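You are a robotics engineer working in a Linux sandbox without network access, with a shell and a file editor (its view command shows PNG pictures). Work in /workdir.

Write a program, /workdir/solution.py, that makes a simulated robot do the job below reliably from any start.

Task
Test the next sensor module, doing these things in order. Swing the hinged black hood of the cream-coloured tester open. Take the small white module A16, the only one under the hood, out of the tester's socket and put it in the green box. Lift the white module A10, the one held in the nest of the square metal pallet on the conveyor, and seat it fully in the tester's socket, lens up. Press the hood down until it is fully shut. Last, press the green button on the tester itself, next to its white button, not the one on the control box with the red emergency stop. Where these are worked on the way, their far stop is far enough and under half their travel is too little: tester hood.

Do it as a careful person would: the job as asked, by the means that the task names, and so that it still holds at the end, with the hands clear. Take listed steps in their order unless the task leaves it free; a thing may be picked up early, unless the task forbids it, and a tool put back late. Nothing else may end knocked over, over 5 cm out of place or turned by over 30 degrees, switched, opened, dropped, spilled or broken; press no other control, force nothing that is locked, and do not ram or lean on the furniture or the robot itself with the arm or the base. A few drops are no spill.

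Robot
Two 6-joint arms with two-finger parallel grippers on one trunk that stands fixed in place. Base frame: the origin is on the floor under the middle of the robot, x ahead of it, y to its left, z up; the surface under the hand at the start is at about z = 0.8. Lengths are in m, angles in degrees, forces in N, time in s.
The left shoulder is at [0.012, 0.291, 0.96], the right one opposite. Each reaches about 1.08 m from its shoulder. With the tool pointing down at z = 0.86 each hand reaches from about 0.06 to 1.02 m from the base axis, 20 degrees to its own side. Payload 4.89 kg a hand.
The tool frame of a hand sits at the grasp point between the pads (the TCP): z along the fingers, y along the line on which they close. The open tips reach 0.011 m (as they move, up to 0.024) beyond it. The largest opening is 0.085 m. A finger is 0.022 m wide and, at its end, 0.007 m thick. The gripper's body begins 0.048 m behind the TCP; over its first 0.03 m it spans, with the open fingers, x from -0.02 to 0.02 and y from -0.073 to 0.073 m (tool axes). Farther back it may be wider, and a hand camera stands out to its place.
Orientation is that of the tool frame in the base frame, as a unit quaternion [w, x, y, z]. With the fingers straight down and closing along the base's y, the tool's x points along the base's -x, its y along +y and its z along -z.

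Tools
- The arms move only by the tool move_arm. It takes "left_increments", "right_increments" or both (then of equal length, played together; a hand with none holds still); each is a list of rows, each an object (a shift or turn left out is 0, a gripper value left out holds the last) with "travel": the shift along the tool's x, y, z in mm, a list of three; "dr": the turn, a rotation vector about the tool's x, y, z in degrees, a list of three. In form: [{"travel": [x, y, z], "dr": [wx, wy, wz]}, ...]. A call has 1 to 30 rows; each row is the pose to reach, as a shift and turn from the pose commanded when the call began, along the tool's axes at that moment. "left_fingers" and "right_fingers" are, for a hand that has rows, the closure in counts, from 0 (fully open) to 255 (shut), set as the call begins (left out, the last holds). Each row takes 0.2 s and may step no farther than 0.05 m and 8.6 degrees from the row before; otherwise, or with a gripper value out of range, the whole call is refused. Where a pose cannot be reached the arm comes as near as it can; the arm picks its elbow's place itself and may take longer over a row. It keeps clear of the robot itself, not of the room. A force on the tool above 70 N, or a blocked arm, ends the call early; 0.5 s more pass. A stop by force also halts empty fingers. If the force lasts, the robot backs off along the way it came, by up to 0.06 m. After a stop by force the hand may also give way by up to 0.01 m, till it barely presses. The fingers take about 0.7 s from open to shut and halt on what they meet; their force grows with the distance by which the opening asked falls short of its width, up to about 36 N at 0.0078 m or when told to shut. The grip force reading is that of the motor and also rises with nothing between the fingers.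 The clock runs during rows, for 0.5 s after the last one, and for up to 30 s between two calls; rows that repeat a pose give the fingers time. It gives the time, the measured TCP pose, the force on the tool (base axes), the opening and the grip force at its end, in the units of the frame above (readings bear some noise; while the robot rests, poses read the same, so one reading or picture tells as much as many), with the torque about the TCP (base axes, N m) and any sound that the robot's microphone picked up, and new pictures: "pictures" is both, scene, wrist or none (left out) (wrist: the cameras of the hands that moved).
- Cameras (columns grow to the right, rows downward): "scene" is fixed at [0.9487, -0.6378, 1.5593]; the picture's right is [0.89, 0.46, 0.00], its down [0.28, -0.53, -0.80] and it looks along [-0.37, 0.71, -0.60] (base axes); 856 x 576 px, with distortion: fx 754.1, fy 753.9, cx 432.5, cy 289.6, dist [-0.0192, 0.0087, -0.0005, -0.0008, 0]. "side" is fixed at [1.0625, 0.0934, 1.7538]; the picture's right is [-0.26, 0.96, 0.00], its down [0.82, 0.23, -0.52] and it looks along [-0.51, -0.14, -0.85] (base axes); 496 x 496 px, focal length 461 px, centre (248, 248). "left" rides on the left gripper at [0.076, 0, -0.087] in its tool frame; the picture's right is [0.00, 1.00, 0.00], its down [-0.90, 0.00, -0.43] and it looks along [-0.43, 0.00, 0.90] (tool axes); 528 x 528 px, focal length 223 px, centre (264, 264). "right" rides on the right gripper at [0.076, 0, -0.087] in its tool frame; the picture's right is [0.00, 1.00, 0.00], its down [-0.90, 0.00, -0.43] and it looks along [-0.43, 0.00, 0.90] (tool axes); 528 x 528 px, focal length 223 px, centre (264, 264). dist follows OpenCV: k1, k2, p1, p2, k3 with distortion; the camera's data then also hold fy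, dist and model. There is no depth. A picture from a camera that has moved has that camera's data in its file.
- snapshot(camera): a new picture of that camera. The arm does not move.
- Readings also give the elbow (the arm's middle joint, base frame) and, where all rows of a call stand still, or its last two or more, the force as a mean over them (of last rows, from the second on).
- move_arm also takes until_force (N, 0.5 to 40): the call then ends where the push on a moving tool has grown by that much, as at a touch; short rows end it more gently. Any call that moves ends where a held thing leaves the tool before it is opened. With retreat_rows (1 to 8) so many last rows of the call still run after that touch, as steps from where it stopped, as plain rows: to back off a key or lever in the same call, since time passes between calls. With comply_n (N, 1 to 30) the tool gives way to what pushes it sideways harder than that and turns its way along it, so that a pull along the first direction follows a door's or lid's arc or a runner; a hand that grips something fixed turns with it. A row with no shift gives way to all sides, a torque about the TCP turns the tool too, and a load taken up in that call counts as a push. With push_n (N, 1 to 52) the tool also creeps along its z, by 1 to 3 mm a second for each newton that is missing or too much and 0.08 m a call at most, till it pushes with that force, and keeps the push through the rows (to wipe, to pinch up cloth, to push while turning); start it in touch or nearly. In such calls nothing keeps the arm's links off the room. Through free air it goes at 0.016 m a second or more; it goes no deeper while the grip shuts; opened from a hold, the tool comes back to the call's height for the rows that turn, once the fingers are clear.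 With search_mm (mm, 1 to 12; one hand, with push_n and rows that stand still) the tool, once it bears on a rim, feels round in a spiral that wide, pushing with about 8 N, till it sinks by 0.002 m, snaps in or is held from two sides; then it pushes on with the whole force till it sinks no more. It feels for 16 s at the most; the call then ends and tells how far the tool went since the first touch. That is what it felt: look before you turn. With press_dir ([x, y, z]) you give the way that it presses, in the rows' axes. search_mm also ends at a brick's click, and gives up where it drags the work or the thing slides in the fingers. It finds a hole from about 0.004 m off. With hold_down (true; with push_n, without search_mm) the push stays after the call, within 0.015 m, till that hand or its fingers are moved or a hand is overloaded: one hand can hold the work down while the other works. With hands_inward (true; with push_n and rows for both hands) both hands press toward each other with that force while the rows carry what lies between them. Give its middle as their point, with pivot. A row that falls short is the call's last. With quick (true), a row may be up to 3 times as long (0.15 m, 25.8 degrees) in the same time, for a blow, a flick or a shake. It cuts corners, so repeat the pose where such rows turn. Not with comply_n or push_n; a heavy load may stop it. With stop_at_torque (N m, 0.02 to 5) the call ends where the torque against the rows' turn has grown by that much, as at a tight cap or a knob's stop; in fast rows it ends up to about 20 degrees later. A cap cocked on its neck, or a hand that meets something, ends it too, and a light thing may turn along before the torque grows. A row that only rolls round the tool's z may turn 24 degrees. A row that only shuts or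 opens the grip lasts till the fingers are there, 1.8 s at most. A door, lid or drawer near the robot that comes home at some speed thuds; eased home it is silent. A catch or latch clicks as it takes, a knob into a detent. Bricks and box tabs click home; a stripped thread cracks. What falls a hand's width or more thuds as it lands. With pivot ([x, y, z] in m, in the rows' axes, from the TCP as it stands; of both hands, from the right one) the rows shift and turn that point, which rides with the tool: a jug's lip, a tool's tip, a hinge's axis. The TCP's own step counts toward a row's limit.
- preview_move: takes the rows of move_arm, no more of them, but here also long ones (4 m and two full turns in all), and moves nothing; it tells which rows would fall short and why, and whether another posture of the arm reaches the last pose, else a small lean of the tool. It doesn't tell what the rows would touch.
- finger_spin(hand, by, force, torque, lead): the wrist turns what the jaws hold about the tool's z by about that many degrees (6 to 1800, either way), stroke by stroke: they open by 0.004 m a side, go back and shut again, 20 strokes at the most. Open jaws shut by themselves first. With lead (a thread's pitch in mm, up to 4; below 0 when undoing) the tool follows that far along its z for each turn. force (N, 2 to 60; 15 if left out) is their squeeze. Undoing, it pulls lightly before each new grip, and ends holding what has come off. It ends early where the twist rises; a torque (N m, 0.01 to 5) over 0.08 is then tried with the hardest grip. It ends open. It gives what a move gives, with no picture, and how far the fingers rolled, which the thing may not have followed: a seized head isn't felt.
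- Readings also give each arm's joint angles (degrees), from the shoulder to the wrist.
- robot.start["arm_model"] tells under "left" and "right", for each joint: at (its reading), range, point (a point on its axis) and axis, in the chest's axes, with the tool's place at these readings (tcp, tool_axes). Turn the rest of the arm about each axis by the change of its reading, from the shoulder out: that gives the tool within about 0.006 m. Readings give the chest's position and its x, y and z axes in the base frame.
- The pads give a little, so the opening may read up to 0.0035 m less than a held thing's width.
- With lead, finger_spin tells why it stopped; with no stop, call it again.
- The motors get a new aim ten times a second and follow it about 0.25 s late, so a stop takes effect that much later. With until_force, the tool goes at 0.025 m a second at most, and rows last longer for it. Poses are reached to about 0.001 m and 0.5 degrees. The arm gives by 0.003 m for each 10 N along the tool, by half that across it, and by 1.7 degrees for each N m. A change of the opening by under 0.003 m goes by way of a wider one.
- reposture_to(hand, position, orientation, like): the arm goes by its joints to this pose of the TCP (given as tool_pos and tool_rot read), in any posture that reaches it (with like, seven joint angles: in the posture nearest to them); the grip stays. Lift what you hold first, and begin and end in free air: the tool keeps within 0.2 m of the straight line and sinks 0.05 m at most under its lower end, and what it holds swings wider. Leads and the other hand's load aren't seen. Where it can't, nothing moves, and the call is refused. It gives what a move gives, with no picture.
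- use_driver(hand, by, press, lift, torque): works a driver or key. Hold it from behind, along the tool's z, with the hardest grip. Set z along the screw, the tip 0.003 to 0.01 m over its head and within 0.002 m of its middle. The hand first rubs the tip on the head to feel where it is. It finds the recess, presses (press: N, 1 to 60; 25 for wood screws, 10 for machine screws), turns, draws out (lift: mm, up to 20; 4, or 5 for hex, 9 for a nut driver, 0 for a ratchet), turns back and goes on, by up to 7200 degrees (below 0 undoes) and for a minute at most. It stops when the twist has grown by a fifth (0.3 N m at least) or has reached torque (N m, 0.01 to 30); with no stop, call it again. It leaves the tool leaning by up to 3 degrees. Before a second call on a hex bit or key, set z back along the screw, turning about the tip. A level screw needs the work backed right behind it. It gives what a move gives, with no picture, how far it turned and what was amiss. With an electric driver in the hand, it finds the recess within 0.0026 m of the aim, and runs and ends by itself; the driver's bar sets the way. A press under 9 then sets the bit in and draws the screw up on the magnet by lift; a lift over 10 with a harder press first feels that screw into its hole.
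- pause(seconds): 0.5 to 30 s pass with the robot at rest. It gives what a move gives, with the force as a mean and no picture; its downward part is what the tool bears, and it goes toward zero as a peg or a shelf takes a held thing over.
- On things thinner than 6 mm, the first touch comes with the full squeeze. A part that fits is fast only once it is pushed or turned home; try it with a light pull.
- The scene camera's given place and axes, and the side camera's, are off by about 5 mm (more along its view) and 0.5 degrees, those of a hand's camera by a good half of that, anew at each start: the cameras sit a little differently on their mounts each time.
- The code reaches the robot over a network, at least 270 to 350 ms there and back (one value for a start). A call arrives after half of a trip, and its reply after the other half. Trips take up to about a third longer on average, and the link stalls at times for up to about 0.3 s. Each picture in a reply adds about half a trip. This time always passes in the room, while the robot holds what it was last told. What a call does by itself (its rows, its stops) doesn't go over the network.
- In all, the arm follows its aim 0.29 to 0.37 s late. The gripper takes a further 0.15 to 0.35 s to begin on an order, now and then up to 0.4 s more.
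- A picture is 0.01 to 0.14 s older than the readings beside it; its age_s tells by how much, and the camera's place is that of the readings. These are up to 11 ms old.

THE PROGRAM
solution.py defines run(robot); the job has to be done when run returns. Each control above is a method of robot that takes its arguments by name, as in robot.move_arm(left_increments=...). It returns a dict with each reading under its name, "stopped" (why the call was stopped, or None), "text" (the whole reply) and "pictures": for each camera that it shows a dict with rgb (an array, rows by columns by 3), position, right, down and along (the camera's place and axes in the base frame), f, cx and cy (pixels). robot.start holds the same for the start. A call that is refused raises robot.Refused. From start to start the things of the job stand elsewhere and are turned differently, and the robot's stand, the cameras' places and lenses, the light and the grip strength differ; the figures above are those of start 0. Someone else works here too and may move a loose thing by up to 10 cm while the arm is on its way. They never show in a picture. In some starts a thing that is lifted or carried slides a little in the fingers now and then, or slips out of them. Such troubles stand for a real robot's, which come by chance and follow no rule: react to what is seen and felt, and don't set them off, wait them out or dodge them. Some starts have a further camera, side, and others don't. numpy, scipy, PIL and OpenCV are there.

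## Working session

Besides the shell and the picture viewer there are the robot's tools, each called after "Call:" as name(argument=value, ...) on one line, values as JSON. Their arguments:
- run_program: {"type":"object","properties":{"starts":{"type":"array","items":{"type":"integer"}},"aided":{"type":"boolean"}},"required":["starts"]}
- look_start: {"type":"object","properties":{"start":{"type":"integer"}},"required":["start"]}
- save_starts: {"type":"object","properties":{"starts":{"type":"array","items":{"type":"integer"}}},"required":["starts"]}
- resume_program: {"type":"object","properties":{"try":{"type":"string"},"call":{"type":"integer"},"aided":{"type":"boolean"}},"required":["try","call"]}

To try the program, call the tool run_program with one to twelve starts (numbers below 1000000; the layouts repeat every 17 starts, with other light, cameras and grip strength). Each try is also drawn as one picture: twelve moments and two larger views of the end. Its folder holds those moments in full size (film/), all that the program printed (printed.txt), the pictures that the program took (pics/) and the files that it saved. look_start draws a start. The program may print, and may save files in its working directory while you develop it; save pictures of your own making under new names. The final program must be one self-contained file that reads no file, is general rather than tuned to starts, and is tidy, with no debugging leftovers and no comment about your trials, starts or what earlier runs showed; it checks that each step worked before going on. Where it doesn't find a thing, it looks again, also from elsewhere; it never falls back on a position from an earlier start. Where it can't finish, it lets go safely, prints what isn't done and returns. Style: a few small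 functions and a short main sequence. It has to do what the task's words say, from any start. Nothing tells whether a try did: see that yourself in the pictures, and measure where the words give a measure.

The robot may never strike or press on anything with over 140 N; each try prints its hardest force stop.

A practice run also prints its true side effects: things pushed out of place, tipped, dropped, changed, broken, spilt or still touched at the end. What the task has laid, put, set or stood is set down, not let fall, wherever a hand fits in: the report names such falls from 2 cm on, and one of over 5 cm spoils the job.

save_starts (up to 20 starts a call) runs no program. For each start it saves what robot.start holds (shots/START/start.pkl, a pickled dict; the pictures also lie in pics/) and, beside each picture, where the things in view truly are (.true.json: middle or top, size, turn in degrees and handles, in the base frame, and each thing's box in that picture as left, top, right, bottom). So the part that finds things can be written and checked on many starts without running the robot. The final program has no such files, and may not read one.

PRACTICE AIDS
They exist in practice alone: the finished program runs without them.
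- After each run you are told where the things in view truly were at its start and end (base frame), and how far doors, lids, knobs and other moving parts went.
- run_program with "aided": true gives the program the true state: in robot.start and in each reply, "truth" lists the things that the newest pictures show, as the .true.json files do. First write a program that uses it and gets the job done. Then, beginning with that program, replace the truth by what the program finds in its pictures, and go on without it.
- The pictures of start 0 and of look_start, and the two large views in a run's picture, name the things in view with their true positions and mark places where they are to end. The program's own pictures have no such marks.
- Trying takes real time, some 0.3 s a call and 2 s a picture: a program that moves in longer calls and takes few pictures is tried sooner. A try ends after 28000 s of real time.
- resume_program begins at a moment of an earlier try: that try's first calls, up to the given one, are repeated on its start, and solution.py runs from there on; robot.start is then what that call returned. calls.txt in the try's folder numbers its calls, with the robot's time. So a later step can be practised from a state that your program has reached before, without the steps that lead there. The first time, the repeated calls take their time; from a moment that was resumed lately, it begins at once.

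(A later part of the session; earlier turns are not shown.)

```bash
cd /workdir; ls; ls dev runs; cat dev/vis.py
```

```text
dev
pics
runs
shots
solution.py
start0
dev:
a.png
armmodel.py
ba.py
base.py
cal.py
common.py
dbg.py
e1.py
e2.py
e3.py
e4.py
inhand.py
lk.py
m0.png
m12.png
m6.png
main1.py
main2.py
mont.py
summ.py
t1.py
t10.py
t11.py
t2.py
t3.py
t4.py
t5.py
t6.py
t7.py
t8.py
t9.py
tv.py
tv2.py
tv3.py
vis.py

runs:
002_start1
003_start0
004_start0
005_start0
006_start0
006_start2
006_start5
007_start0
007_start2
007_start3
007_start4
007_start6
007_start7
008_start1
008_start10
008_start11
008_start12
008_start13
008_start14
008_start15
008_start16
008_start3
008_start7
008_start8
008_start9
import itertools
from collections import namedtuple

import cv2
import numpy as np
from scipy.spatial.transform import Rotation, Slerp

MM = 0.001
X, Y, Z = np.eye(3)


def turn(axis, degrees):
    return Rotation.from_rotvec(np.radians(degrees) * axis)


class Pose(namedtuple("Pose", "pos rot score", defaults=[1.0])):
    """Place and orientation of a thing, with how well the pictures bear it out."""

    def at(self, *mm):
        return self.pos + self.rot.apply(np.array(mm, float) * MM)

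    def local(self, points):
        return self.rot.inv().apply(points - self.pos)

    @property
    def yaw(self):
        x, y, _ = self.rot.apply(Y)
        return np.degrees(np.arctan2(-x, y))


# ---------------------------------------------------------------- what the things look like
Solid = namedtuple("Solid", "low high top side round")


def block(x0, x1, y0, y1, z0, z1, top, side=None):
    return Solid(np.array([x0, y0, z0]) * MM, np.array([x1, y1, z1]) * MM, top, side or top, False)


def stud(x, y, radius, z0, z1, top, side=None):
    return block(x - radius, x + radius, y - radius, y + radius, z0, z1, top, side)._replace(round=True)


BENCH, CREAM, BLACK, STEEL = (130, 130, 112), (190, 186, 178), (36, 38, 38), (125, 122, 110)
BRASS, GREEN, WHITE, OLIVE = (165, 145, 75), (35, 110, 55), (165, 160, 160), (120, 116, 90)
MODULE = [
    block(-11, 11, -17, 17, 0, 1.6, (40, 80, 45)),
    block(-11.2, -9.6, -12, 13, 0, 1.7, (100, 85, 45)),
    block(-9.6, 10.2, -16.5, 16.5, 1.6, 10.8, WHITE, (120, 116, 112)),
    block(-8, -0.2, 6, 15.5, 10, 10.9, (35, 75, 45)),
    block(-7.5, -0.7, 6.3, 8.3, 10, 11, (120, 115, 55)),
    block(-6, -1.6, 9.8, 14.3, 10, 11.3, BLACK),
    block(3.7, 6.5, 6.5, 14.5, 10, 10.9, (110, 108, 108)),
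    block(-0.5, 7, -16, -12.7, 10, 12.5, (40, 70, 130), (30, 40, 70)),
    stud(0, -3.7, 8, 10, 13.5, (130, 126, 120), WHITE),
    stud(0, -3.7, 7, 13, 16, (55, 52, 46)),
    stud(0, -3.7, 5, 16, 26.5, (45, 45, 48), (55, 52, 46)),
]
PANEL = [
    block(-176, 52, -80, 80, -45, -44, BENCH),
    block(-156, 52, -68.5, 68.5, -44, -4, CREAM, (150, 146, 138)),
    block(-107, -80, -62, 5.5, -4, -2, (32, 26, 22)),
    block(-99, -87.5, -55, -2, -3, -1.9, (130, 105, 60)),
    stud(-130, -50, 11, -4, 0, STEEL),
    stud(-130, -50, 8, 0, 3, (40, 135, 70)),
    stud(-130, -17, 11, -4, 0, STEEL),
    stud(-130, -17, 8, 0, 3, CREAM),
    stud(-122, 37, 11, -4, 4, BLACK),
    block(-134, -110, 34, 40, 4, 14, BLACK),
]
SHUT_TESTER = PANEL + [
    block(-33, 33, -43, 43, -4, 39, (48, 50, 52), BLACK),
    block(-62.5, -55.5, -28, 28, 24.5, 31.5, STEEL),
    block(-59, -33, -29.5, -22.5, 24.5, 31.5, STEEL),
    block(-59, -33, 22.5, 29.5, 24.5, 31.5, STEEL),
]
SOCKET = [
    block(-30, 28, -38, 38, -5, -4, CREAM),
    block(-21.3, 21.3, -29.3, 29.3, -4, 0, BLACK),
    block(-16, -12.3, -12.5, 12.5, 0, 3, BRASS),
    block(12.3, 16, -12.5, 12.5, 0, 3, BRASS),
    block(-9.5, 9.5, -22, -18.5, 0, 3, BRASS),
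    block(-9.5, 9.5, 18.5, 22, 0, 3, BRASS),
]
NEST = MODULE + [
    block(-24, -20, -30, 30, 0, 9, (160, 156, 125)),
    block(-20, -8.5, -30, 30, -1, 0, (62, 60, 45)),
    block(-8.5, 13, -30, 30, -1, 0, (105, 105, 78)),
    block(12.5, 20, -30, 30, 0, 9, (125, 125, 95), (80, 78, 58)),
]
PALLET = MODULE + [
    block(-40, 75, -90, 100, -60, -59, BLACK),
    block(-45, 75, -65, 75, -30, -16, OLIVE),
    block(-24, 20, -60, 77, -16, 0, (100, 96, 72)),
    block(-24, -19, -60, 77, 0, 9, (160, 156, 125), (70, 68, 50)),
    block(12, 20, -39, 42, 0, 9, (160, 156, 125), (70, 68, 50)),
    block(-24, 12, -60, -39, 0, 9, (160, 156, 125), (70, 68, 50)),
    block(-24, 12, 42, 77, 0, 9, (160, 156, 125), (70, 68, 50)),
    block(-95, -46, -68, 100, 5, 20, (215, 208, 200), OLIVE),
    block(-90, -55, -110, -76, -25, 0, BLACK),
    stud(52, 16, 8, -16, 14, (55, 52, 45)),
]
BOX = [
    block(-62, 62, -78, 78, -1, 0, BENCH),
    block(-42, 42, -57.5, 57.5, 0, 2, GREEN),
    block(-42, -40, -57.5, 57.5, 0, 34, GREEN),
    block(40, 42, -57.5, 57.5, 0, 34, GREEN),
    block(-42, 42, -57.5, -55.5, 0, 34, GREEN),
    block(-42, 42, 55.5, 57.5, 0, 34, GREEN),
]


# ---------------------------------------------------------------- seeing
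def tones(rgb):
    """Lightness and two hues; exposure and colour cast only add a constant to them."""
    mix = np.array([[1 / 3, 1.3, 0.5], [1 / 3, -1.3, 0.5], [1 / 3, 0, -1]], np.float32)
    return np.log(np.asarray(rgb, np.float32) + 25) @ mix


class View:
    """A picture with its camera's geometry; rows from `last_row` on are left out."""

    def __init__(self, picture, shift=0.0, last_row=None):
        self.rgb = np.ascontiguousarray(picture["rgb"])
        self.tones = tones(self.rgb)
        self.eye = np.array(picture["position"], float) + shift
        self.axes = np.array([picture[k] for k in ("right", "down", "along")], float)
        self.focal = np.array([picture["f"], picture.get("fy", picture["f"])], np.float32)
        self.centre = np.array([picture["cx"], picture["cy"]], np.float32) - 0.5
        self.dist = np.array(picture.get("dist", np.zeros(5)), np.float32)
        self.last_row = last_row or len(self.rgb) - 1

    def pixels(self, points, shifts=np.zeros((1, 3))):
        """Columns and rows of the points, one line for each shift of them all."""
        base, moved = ((points - self.eye) @ self.axes.T).astype(np.float32), (shifts @ self.axes.T).astype(np.float32)
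        depth = np.maximum(base[:, 2] + moved[:, 2:], 0.01)
        x, y = (base[:, 0] + moved[:, :1]) / depth, (base[:, 1] + moved[:, 1:2]) / depth
        if self.dist.any():
            k1, k2, p1, p2, k3 = self.dist
            r = np.minimum(x * x + y * y, 2)
            gain = 1 + r * (k1 + r * (k2 + r * k3)) + 2 * p1 * y + 2 * p2 * x
            x, y = x * gain + p2 * r, y * gain + p1 * r
        return x * self.focal[0] + self.centre[0], y * self.focal[1] + self.centre[1]

    def blurred(self, point, size):
        """The tones, with detail finer than `size` at that point smoothed away."""
        pixels = size * self.focal[0] / np.linalg.norm(point - self.eye)
        return cv2.GaussianBlur(self.tones, (0, 0), max(0.6, 0.5 * float(pixels)))


def surface(shape, pose, eye, spacing):
    """Points of a shape that an eye sees, about `spacing` apart, with their tones."""
    eye = pose.local(eye)
    low, high = np.min([s.low for s in shape], 0), np.max([s.high for s in shape], 0)
    sight, radius = (low + high) / 2 - eye, np.linalg.norm(high - low) * 0.6
    across = np.linalg.svd(sight[None])[2][1:]
    ticks = np.arange(-radius, radius, spacing)
    rays = sight + np.stack(np.meshgrid(ticks, ticks), -1).reshape(-1, 2) @ turn(Z, 20).as_matrix()[:2, :2] @ across + 1e-9
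    depth, colour = np.full(len(rays), np.inf), np.zeros_like(rays)
    for solid in shape:
        ends = (np.array([solid.low, solid.high]) - eye)[:, None] / rays
        near, far = ends.min(0), ends.max(0)
        if solid.round:
            off, a = (eye - (solid.low + solid.high) / 2)[:2], (rays[:, :2] ** 2).sum(1)
            b = rays[:, :2] @ off / a
            half = np.sqrt(np.maximum(b * b - (off @ off - ((solid.high - solid.low)[0] / 2) ** 2) / a, 0))
            near[:, :2], far[:, :2] = (-b - half)[:, None], (-b + half)[:, None]
        hit = (near.max(1) < far.min(1)) & (near.max(1) < depth)
        depth[hit] = near[hit].max(1)
        colour[hit] = np.where((near[hit].argmax(1) == 2)[:, None], solid.top, solid.side)
    seen = np.isfinite(depth) & (colour[:, 0] >= 0)
    return pose.rot.apply(eye + rays[seen] * depth[seen, None]) + pose.pos, tones(colour[seen])


def likeness(view, image, points, expected, shifts):
    """Correlation of the picture with the expected tones, for each shift of the points."""
    scores = []
    for some in np.array_split(shifts, 1 + len(shifts) * len(points) // 200000):
        u, v = view.pixels(points, some)
        inside = ((u > 0) & (u < image.shape[1] - 1) & (v > 0) & (v < view.last_row)).astype(np.float32)
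        found = cv2.remap(image, u, v, cv2.INTER_LINEAR) * inside[..., None]
        count = inside.sum(1) + 1e-3
        sum_f, sum_e = (inside[:, None] @ found)[:, 0], inside @ expected
        flat = found.reshape(len(some), -1)
        both = flat @ expected.ravel() - (sum_f * sum_e).sum(1) / count
        var_f = np.einsum("ij,ij->i", flat, flat) - (sum_f ** 2).sum(1) / count
        var_e = inside @ (expected ** 2).sum(1) - (sum_e ** 2).sum(1) / count
        spread = np.sqrt((np.abs(var_f) + 0.004 * count) * (np.abs(var_e) + 1e-3))
        scores.append(both / spread * np.minimum(1, count / (0.75 * len(points))))
    return np.concatenate(scores)


def grid(reach, step):
    return np.array(list(itertools.product(*[np.arange(-(r // step), r // step + 1) * step for r in reach])))


def refine(view, shape, pose, detail, free=(X, Y), axis=Z):
    """Climb to the nearest best match, shifting along `free` and turning about `axis`."""
    image = view.blurred(pose.pos, detail)
    moves = np.array(list(itertools.product((0, -1, 1), repeat=len(free)))) @ np.array(free)
    for step in detail * np.array([2, 1, 0.5, 0.25, 0.1]):
        points, expected = surface(shape, pose, view.eye, detail)
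        arms = points - pose.pos
        angle = np.degrees(step / np.sqrt((arms ** 2).sum(1).mean()))
        for _ in range(6):
            turns = [turn(axis, a) for a in (0, -angle, angle)]
            scores = np.array([likeness(view, image, pose.pos + t.apply(arms), expected, moves * step) for t in turns])
            i, j = np.unravel_index(scores.argmax(), scores.shape)
            pose, arms = Pose(pose.pos + moves[j] * step, turns[i] * pose.rot, scores[i, j]), turns[i].apply(arms)
            if i == j == 0:
                break
    return pose


def search(view, shape, centre, reach, rotations, step, detail):
    """Best match of a shape that rests within `reach` (x, y) of a point."""
    image, shifts, found = view.blurred(centre, 1.5 * step), grid((*reach, 0), step), []
    for rot in rotations:
        points, expected = surface(shape, Pose(centre, rot), view.eye, 1.3 * step)
        scores = likeness(view, image, points, expected, shifts)
        for _ in range(3):
            best = scores.argmax()
            found.append(Pose(centre + shifts[best], rot, scores[best]))
            scores[np.linalg.norm(shifts - shifts[best], axis=1) < 4 * step] = -1
    found.sort(key=lambda pose: -pose.score)
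    return max((refine(view, shape, pose, detail) for pose in found[:4]), key=lambda pose: pose.score)


def yaws(first, last, step):
    return [turn(Z, a) for a in np.arange(first, last + 1, step)]


def camera_offset(picture, tool, opening):
    """Where a hand's camera really sits (tool axes), from the grey edges of the open pads."""
    view, half = View(picture), opening / MM / 2
    bright, dark = [], []
    for side in (-1, 1):
        for z in np.linspace(-24, 4, 12):
            bright.append((11, side * (half + 1.9), z))
            dark.append((11, side * (half + 0.5), z))
        for z in np.linspace(-24, -5, 12):
            bright.append((11, side * (half + 5.7), z))
            dark.append((11, side * (half + 7.1), z))
        for y in side * np.linspace(half + 2.4, half + 5.2, 6):
            bright += [(11, y, -25.7), (11, y, 5.8)]
            dark += [(11, y, -27.3), (11, y, 8.2)]
    at_tip = np.array(bright)[:, 2] > 5
    light = cv2.GaussianBlur(view.tones[..., 0], (0, 0), 0.7)
    offset = np.zeros(3)
    for reach, step in (((9, 9, 14), 1), ((1, 1, 1.5), 0.125)):
        offsets = offset + grid(reach, step) * MM
        a, b = (cv2.remap(light, *view.pixels(np.array([tool.at(*p) for p in edge]), -tool.rot.apply(offsets)), cv2.INTER_LINEAR)
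                for edge in (bright, dark))
        scores = np.tanh(np.where(at_tip, np.abs(a - b), a - b) / 0.4).mean(1)
        offset = offsets[scores.argmax()]
    return offset, scores.max()
```

```bash
cd /workdir; cat dev/main2.py; echo ------------; cat dev/dbg.py; echo -----------; cat dev/lk.py; echo ----------; cat dev/inhand.py; echo ---------; cat dev/t8.py; cat dev/common.py
```

```text
# ---------------------------------------------------------------- moving
FULL_OPEN, MODULE_WIDTH, GRIP_HEIGHT = 0.0852, 0.034, 27


class Unfinished(Exception):
    """A step could not be done; the message says why."""


def above(point, yaw=0.0, lean=0.0, spin=0.0):
    """Tool pose at a point, fingers down, leaning by `lean` towards the heading `yaw`."""
    return Pose(np.array(point, float), turn(Z, yaw) * turn(Y, lean) * turn(Z, spin) * turn(Y, 180))


def over(thing, x, y, z):
    return above(thing.at(x, y, z), thing.yaw)


class Hand:
    def __init__(self, robot, side):
        self.robot, self.side, self.reply = robot, side, robot.start
        self.offset, _ = camera_offset(robot.start["pictures"][side], self.tool, self.opening)
        self.aim = self.tool

    @property
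    def tool(self):
        w, x, y, z = self.reply[f"{self.side}_tool_rot"]
        return Pose(np.array(self.reply[f"{self.side}_tool_pos"], float), Rotation.from_quat([x, y, z, w]))

    @property
    def opening(self):
        return self.reply[f"{self.side}_opening"]

    @property
    def holds(self):
        return abs(self.opening - MODULE_WIDTH) < 0.003

    def play(self, poses, width=None, **options):
        """One call of the arm, a row for each pose; True unless it was stopped."""
        tool = self.aim
        options[f"{self.side}_increments"] = [
            {"travel": (tool.local(p.pos) / MM).tolist(), "dr": np.degrees((tool.rot.inv() * p.rot).as_rotvec()).tolist()}
            for p in poses]
        if width is not None:
            options[f"{self.side}_fingers"] = int(round(255 * (1 - width / FULL_OPEN)))
        self.reply = self.robot.move_arm(**options)
        self.aim = self.tool if self.reply["stopped"] else poses[-1]
        return not self.reply["stopped"]

    def move(self, *way, step=0.03, **options):
        """Go through the poses on straight lines; True if the last one was reached."""
        poses, last = [], self.aim
        for pose in way:
            swing = np.degrees((last.rot.inv() * pose.rot).magnitude())
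            count = int(max(1, np.ceil(np.linalg.norm(pose.pos - last.pos) / step), np.ceil(swing / 7)))
            blend = Slerp([0, 1], Rotation.concatenate([last.rot, pose.rot]))
            poses += [Pose(last.pos + (pose.pos - last.pos) * t, blend(t)) for t in np.arange(1, count + 1) / count]
            last = pose
        poses += [last] * 2
        return all(self.play(poses[i:i + 30], **options) for i in range(0, len(poses), 30))

    def settle(self, pose, **options):
        """Go to a pose in free air and take out what the arm misses it by."""
        for _ in range(3):
            if not self.move(pose, **options) or np.linalg.norm(self.tool.pos - pose.pos) < 0.7 * MM:
                return
            self.aim = Pose(self.tool.pos, self.aim.rot)

    def rise(self, mm):
        return self.move(Pose(self.aim.pos + mm * MM * Z, self.aim.rot), step=0.012)

    def fingers(self, width):
        self.play([self.aim] * 4, width)

    def look(self, clear_from=22):
        """A picture of the hand's camera, without the rows from `clear_from` mm along the fingers back."""
        reply = self.robot.snapshot(camera=self.side)
        view = View(reply["pictures"][self.side], self.tool.rot.apply(self.offset))
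        view.last_row = view.pixels(self.tool.at(11, 0, clear_from)[None])[1].item()
        return view


def handle(tester, angle, back=17):
    bar = tester.at(*(np.array([39, 0, 0]) + turn(Y, angle).apply([-98, 0, 28])))
    tool = above(bar, tester.yaw, -15, 90)
    return Pose(tool.at(0, 0, -back), tool.rot)


def swing_hood(hand, tester, first, last):
    hand.move(handle(tester, first, 55), width=0.019)
    hand.move(handle(tester, first), step=0.005, until_force=8)
    hand.fingers(0)
    if 0.005 < hand.opening < 0.011:
        hand.move(*[handle(tester, a) for a in first + (last - first) * np.sin(np.linspace(0, np.pi / 2, 26)[1:])])
    hand.fingers(0.018)
    hand.move(Pose(hand.aim.at(0, 0, -43), hand.aim.rot))


def wording(view, tester):
    points = tester.at(-93.5, -28, -2) + tester.rot.apply(grid((7, 28, 0), 0.5) * MM)
    return points, cv2.remap(view.blurred(points[0], 0.0015), *view.pixels(points), cv2.INTER_LINEAR)[0]


def shows(view, word):
    points, expected = word
    s = likeness(view, view.blurred(points[0], 0.0015), points, expected, grid((3, 3, 0), 0.5) * MM).max()
    note("shows %.2f" % s)
    return s > 0.8


def pick(hand, module, back=0, height=GRIP_HEIGHT):
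    grip = over(module, -back, 0, height)
    hand.move(over(module, -back, 0, 55), width=0.046)
    hand.settle(over(module, -back, 0, 40))
    hand.look(-20)
    hand.move(grip, step=0.004, until_force=5)
    if hand.tool.pos[2] < grip.pos[2] + 1.5 * MM:
        hand.fingers(0)
    hand.look(-20)
    if not hand.holds:
        hand.fingers(0.046)
        hand.rise(40)
        raise Unfinished("bad grip")
    return hand.tool.local(module.pos)


def carry(hand, *way):
    for pose in [0]:
        ok = hand.move(*way, step=0.04)
        hand.look()
        if not ok or not hand.holds:
            hand.fingers(FULL_OPEN)
            hand.look()
            hand.rise(40)
            hand.look()
            debug_scene(hand.robot)
            raise Unfinished("LOST")


def job(robot, left, right):
    scene = View(robot.start["pictures"]["scene"])
    tester = search(scene, SHUT_TESTER, np.array([0.62, -0.05, 0.844]), (0.24, 0.4), yaws(-24, 24, 12), 0.008, 0.003)
    x, y, z = tester.local(left.tool.pos) / MM
    left.move(over(tester, -280, y, z), over(tester, -280, 520, 240))
    right.move(over(tester, -50, 0, 140))
    view = right.look()
    tester = search(view, SHUT_TESTER, tester.pos, (0.04, 0.04), [tester.rot], 0.004, 0.0015)
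    ready = wording(view, tester)
    swing_hood(right, tester, 0, 103)
    right.move(over(tester, 0, 0, 140), over(tester, 0, 0, 70), width=0.046)
    view = right.look()
    loaded = wording(view, tester)
    shows(view, ready)
    socket = search(view, SOCKET + MODULE, tester.pos, (0.012, 0.012), [tester.rot], 0.002, 0.0007)
    pick(right, Pose(socket.pos, tester.rot))
    box = search(View(robot.snapshot(camera="scene")["pictures"]["scene"]), BOX, np.array([0.35, 0, 0.8]), (0.25, 0.35), yaws(-90, 60, 30), 0.01, 0.003)
    carry(right, over(socket, 0, 0, 60), over(socket, -160, 0, 60), above(box.pos + 0.09 * Z + 0.03 * X))
    for _ in range(3):
        box = search(right.look(), BOX, box.pos, (0.13, 0.13), yaws(-90, 60, 30), 0.008, 0.002)
        if np.linalg.norm((right.tool.pos - box.pos)[:2]) < 0.01:
            break
        carry(right, above(box.pos + 0.08 * Z))
    right.move(above(box.pos + 0.045 * Z), step=0.012)
    right.move(above(box.pos + 0.02 * Z), step=0.004, until_force=4)
    right.look()
    right.fingers(0.044)
    right.move(above(box.pos + 0.1 * Z))
    right.look()
    right.move(over(tester, -120, -280, 200))
    nest = search(scene, PALLET, tester.at(260, 420, 105), (0.13, 0.2), [tester.rot], 0.005, 0.002)
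    left.move(over(tester, 130, 520, 215), over(nest, 0, 0, 85), width=0.046)
    nest = search(left.look(), NEST, nest.pos, (0.03, 0.03), [tester.rot], 0.002, 0.0006)
    held = pick(left, Pose(nest.pos, tester.rot), 3, 24)
    carry(left, over(nest, -3, 0, 70), over(tester, 130, 520, 175), over(tester, 50, 520, 170), over(tester, 0, 520, 70), over(tester, -280, 520, 40))
    carry(left, over(tester, -280, 80, 40))
    carry(left, over(tester, -220, 10, 60), over(tester, -130, 0, 60), over(tester, 10, 0, 70))
    socket = search(left.look(33), SOCKET, tester.pos, (0.012, 0.012), [tester.rot], 0.002, 0.0007)
    socket = Pose(socket.pos, tester.rot)
    for dx in (0, -2, 2, -4, 4):
        left.settle(over(socket, held[0] / MM + dx, 0, 42), until_force=6)
        left.look()
        if not left.holds:
            carry(left, over(socket, 0, 0, 70))
        left.move(over(socket, held[0] / MM + dx, 0, 20), step=0.002, until_force=6)
        shows(left.look(), loaded)
        break
    left.fingers(0.044)
    left.move(over(socket, 0, 0, 70))
    if not shows(left.look(), loaded):
        raise Unfinished("not seated")
    return
    left.move(over(tester, -130, 0, 130), over(tester, -280, 50, 200), over(tester, -280, 400, 240))
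    right.move(over(tester, 0, 0, 150), width=0.019)
    swing_hood(right, tester, 104, -1)
    right.move(over(tester, -22, 0, 90), over(tester, -22, 0, 72), width=0)
    right.move(over(tester, -22, 0, 55), step=0.002, until_force=15)
    right.move(over(tester, -22, 0, 90), over(tester, -60, 0, 100))
    shows(right.look(), ready)
    right.move(over(tester, -130, -50, 80))
    right.settle(over(tester, -130, -50, 38))
    right.move(over(tester, -130, -50, 18), step=0.002, until_force=12)
    right.move(over(tester, -130, -50, 90), over(tester, -60, 0, 130))
    shows(right.look(), ready)


def run(robot):
    left, right = Hand(robot, "left"), Hand(robot, "right")
    try:
        job(robot, left, right)
        print("done")
    except Unfinished as e:
        print("Not done:", e)
------------


import pickle as _pk
_N = [0]
def note(*a):
    with open("log.txt", "a") as f: print(*a, file=f)
def _mods(reply):
    return [t for t in reply.get("truth", []) if t["name"] == "sensor module" and not (abs(t["centre"][2] - 0.819) < 0.0015 and t["tilt"] == 0 and abs(t["yaw"] + 90) < 4 and t["centre"][0] > 0.5)]
def _boxes(reply):
    return [(t["centre"], t["yaw"]) for t in reply.get("truth", []) if t["name"] == "green pass box"]
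def debug_scene(robot):
    r = robot.snapshot(camera="scene"); note("  SCENE", [(t["centre"], t["yaw"], t["tilt"]) for t in _mods(r)], _boxes(r))
_play, _search, _run = Hand.play, search, run
def _dplay(h, poses, width=None, **o):
    ok = _play(h, poses, width, **o); r = h.reply; aim = poses[-1]
    note("t=%.1f" % r["clock"], h.side[0], aim.pos.round(4), "err", ((h.tool.pos - aim.pos) / MM).round(1), np.degrees((h.tool.rot * aim.rot.inv()).as_rotvec()).round(1),
         "F", r[h.side + "_ft_force"], "w", h.opening, r.get("heard", ""), (r["stopped"] or "")[:160].replace("the force on the tool changed by as much as was asked", "TOUCH").split(";")[0])
    return ok
Hand.play = _dplay
def search(view, shape, *a):
    p = _search(view, shape, *a)
    name = [k for k, v in globals().items() if isinstance(v, list) and k.isupper() and len(v) == len(shape) and all(x is y for x, y in zip(v, shape))]
    note("  FIT", name, p.pos.round(4), "yaw %.1f" % p.yaw, "score %.2f" % p.score)
    return p
class _Spy:
    def __init__(s, robot): s._r = robot; s.hands = {}
    def __getattr__(s, k): return getattr(s._r, k)
    def snapshot(s, camera):
        reply = s._r.snapshot(camera=camera); h = s.hands.get(camera); pic = reply["pictures"][camera]
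        e = dict(side=camera, pic={**pic, "rgb": cv2.imencode(".png", pic["rgb"])[1].tobytes()}, truth=reply.get("truth"))
        if h:
            e.update(offset=h.offset, tool=(h.tool.pos, h.tool.rot.as_quat()), w=h.opening)
            near = [t for t in _mods(reply) if np.linalg.norm(t["centre"] - h.tool.pos) < 0.4]
            note("  LOOK", _N[0], [((h.tool.local(np.array(t["centre"])) / MM).round(1).tolist(), t["centre"], t["yaw"], t["tilt"]) for t in near], _boxes(reply))
        else:
            note("  LOOK", _N[0], camera, [(t["centre"], t["yaw"], t["tilt"]) for t in _mods(reply)], _boxes(reply))
        with open("look%02d.pkl" % _N[0], "wb") as f: _pk.dump(e, f)
        _N[0] += 1
        return reply
_init = Hand.__init__
def _dinit(h, robot, side, *a):
    _init(h, robot, side, *a); robot.hands[side] = h; note(side, "camera", (h.offset / MM).round(1))
Hand.__init__ = _dinit
def run(robot):
    _run(_Spy(robot))
-----------
import pickle, glob, sys
from vis import *
from common import save
def look(run, n, past=True):
    e = pickle.load(open(f'/workdir/runs/{run}/look{n:02d}.pkl','rb'))
    p = dict(e['pic']); p['rgb'] = cv2.imdecode(np.frombuffer(p['rgb'], np.uint8), 1)
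    tool = Pose(e['tool'][0], Rotation.from_quat(e['tool'][1]))
    v = View(p, tool.rot.apply(e['offset']))
    if not past: v.last_row = v.pixels(tool.at(11,0,22)[None])[1].item()
    return v, tool, e
def ortho(v, pose, hx, hy, res):
    xs, ys = np.arange(-hx, hx+res/2, res), np.arange(-hy, hy+res/2, res)
    P = np.stack([*np.meshgrid(xs, ys, indexing='ij'), np.zeros((len(xs), len(ys)))], -1).reshape(-1,3)*MM
    u, w = v.pixels(pose.pos + pose.rot.apply(P))
    return cv2.remap(v.rgb, u.reshape(len(xs),-1), w.reshape(len(xs),-1), cv2.INTER_CUBIC)
def tile(ims, cols):
    H=max(i.shape[0] for i in ims); W=max(i.shape[1] for i in ims)
    M=np.zeros((-(-len(ims)//cols)*H,cols*W,3),np.uint8)
    for k,i in enumerate(ims): M[k//cols*H:k//cols*H+i.shape[0],k%cols*W:k%cols*W+i.shape[1]]=i
    return M
I = Rotation.identity()
----------
import re,ast,sys,glob
for d in sorted(glob.glob(f'/workdir/runs/{sys.argv[1]}_start*'),key=lambda s:int(s.split('start')[-1])):
    out=[]; boxes=[]; t=0
    for l in open(d+'/log.txt'):
        if l.startswith('t='): t=float(l[2:].split()[0])
        m=re.match(r'\s+LOOK (\d+) (\[.*?\]) (\[(\(.*\))?\])$',l)
        if m:
            L=ast.literal_eval(m.group(2)); B=ast.literal_eval(m.group(3))
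            for loc,c,y,ti in L:
                if abs(loc[0])<10 and abs(loc[1])<5 and loc[2]<23:
                    if not out or abs(out[-1][1]-loc[2])>1.3 or abs(out[-1][2]-ti)>1: out.append((t,loc[2],ti))
            if B and (not boxes or B!=boxes[-1][1]): boxes.append((t,B))
    print(d.split('/')[-1],out,boxes[1:] and boxes,[l.split()[1] for l in open(d+'/log.txt') if l.startswith('shows')],open(d+'/printed.txt').read().strip()[-150:])
---------
from lk import *
N={'006_start5':(0.889,0.368),'006_start0':(0.889,0.268),'006_start2':(0.839,0.318)}
def paint(v,shape,pose):
    out=v.rgb.copy()
    return out
ims=[]
def model(v,shape,pose,box,sc):
    x0,y0,x1,y1=box
    im=cv2.resize(v.rgb[y0:y1,x0:x1],None,fx=sc,fy=sc,interpolation=cv2.INTER_CUBIC); m=np.zeros_like(im)
    P,t=surface(shape,pose,v.eye,0.00008)
    mix=np.array([[1/3,1.3,0.5],[1/3,-1.3,0.5],[1/3,0,-1]]); col=np.clip(np.exp(t@np.linalg.inv(mix))-25,0,255)
    u,w=v.pixels(P); u=((u[0]+.5-x0)*sc).astype(int); w=((w[0]+.5-y0)*sc).astype(int); k=(u>=0)&(u<m.shape[1])&(w>=0)&(w<m.shape[0])
    m[w[k],u[k]]=col[k]; m=cv2.dilate(m,np.ones((2,2),np.uint8))
    e=cv2.Canny(m,30,60)>0; o=im.copy(); o[e]=(255,0,0)
    return [im,m,o]
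if __name__=='__main__':
  for run,n in (('006_start5',8),('006_start0',8),('006_start2',7)):
    v,tool,e=look(run,n); p=Pose(np.array([*N[run],0.949]),I)
    u,w=[int(a.item()) for a in v.pixels(p.at(0,0,10)[None])]
    ims+=model(v,NEST,p,(u-42,w-32,u+42,w+32),6)
  save('a.png',tile(ims,3))
import pickle, json, glob, numpy as np, cv2
def load(i): return pickle.load(open(f'/workdir/shots/{i}/start.pkl','rb'))
def truth(i):
    th={}; mods=[]
    for f in glob.glob(f'/workdir/shots/{i}/pics/*.true.json'):
        for t in json.load(open(f))['things']:
            if t['name']=='sensor module':
                if t['centre'] not in [m['centre'] for m in mods]: mods.append(t)
            else: th[t['name']]=t
    th['mods']=mods
    return th
def loadpic(path):
    p=json.load(open(path.replace('.png','.json')))
    for k in ('position','right','down','along'): p[k]=np.array(p[k],float)
    p['rgb']=cv2.imread(path)[:,:,::-1].copy()
    return p
def K(p): return np.array([[p['f'],0,p['cx']],[0,p.get('fy',p['f']),p['cy']],[0,0,1.]])
def Rm(p): return np.array([p['right'],p['down'],p['along']],float)
def proj(p,X):
    X=np.asarray(X,float); c=(X-p['position'])@Rm(p).T
    x=c[...,0]/c[...,2]; y=c[...,1]/c[...,2]
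    if 'dist' in p:
        k1,k2,p1,p2,k3=p['dist']; r=x*x+y*y; g=1+k1*r+k2*r*r+k3*r**3
        x,y=x*g+2*p1*x*y+p2*(r+2*x*x), y*g+p1*(r+2*y*y)+2*p2*x*y
    return np.stack([p['f']*x+p['cx'],p.get('fy',p['f'])*y+p['cy']],-1)
def ray(p,uv):
    n=cv2.undistortPoints(np.array([[uv]],float),K(p),np.array(p.get('dist',[0]*5),float))[0,0]
    d=np.array([n[0],n[1],1])@Rm(p); return d/np.linalg.norm(d)
def onz(p,uv,z):
    d=ray(p,uv); return p['position']+d*(z-p['position'][2])/d[2]
def tri(obs):
    A=np.zeros((3,3)); b=np.zeros(3)
    for o,d in obs:
        M=np.eye(3)-np.outer(d,d); A+=M; b+=M@o
    X=np.linalg.solve(A,b)
    return X,[float(np.linalg.norm(np.cross(X-o,d))) for o,d in obs]
def ortho(p,c,z,half,res,yaw=0):
    hx,hy=(half,half) if np.isscalar(half) else half
    u=np.arange(-hy,hy+res/2,res); v=np.arange(-hx,hx+res/2,res)
    V,U=np.meshgrid(v,u,indexing='ij'); cs,sn=np.cos(yaw),np.sin(yaw)
    X=np.stack([c[0]+V*cs-U*sn,c[1]+V*sn+U*cs,np.full_like(U,z)],-1)
    m=proj(p,X).astype(np.float32)
    return cv2.remap(p['rgb'],m[...,0],m[...,1],cv2.INTER_CUBIC)
def save(name,rgb): cv2.imwrite('/workdir/dev/'+name,np.ascontiguousarray(rgb[:,:,::-1]))
```

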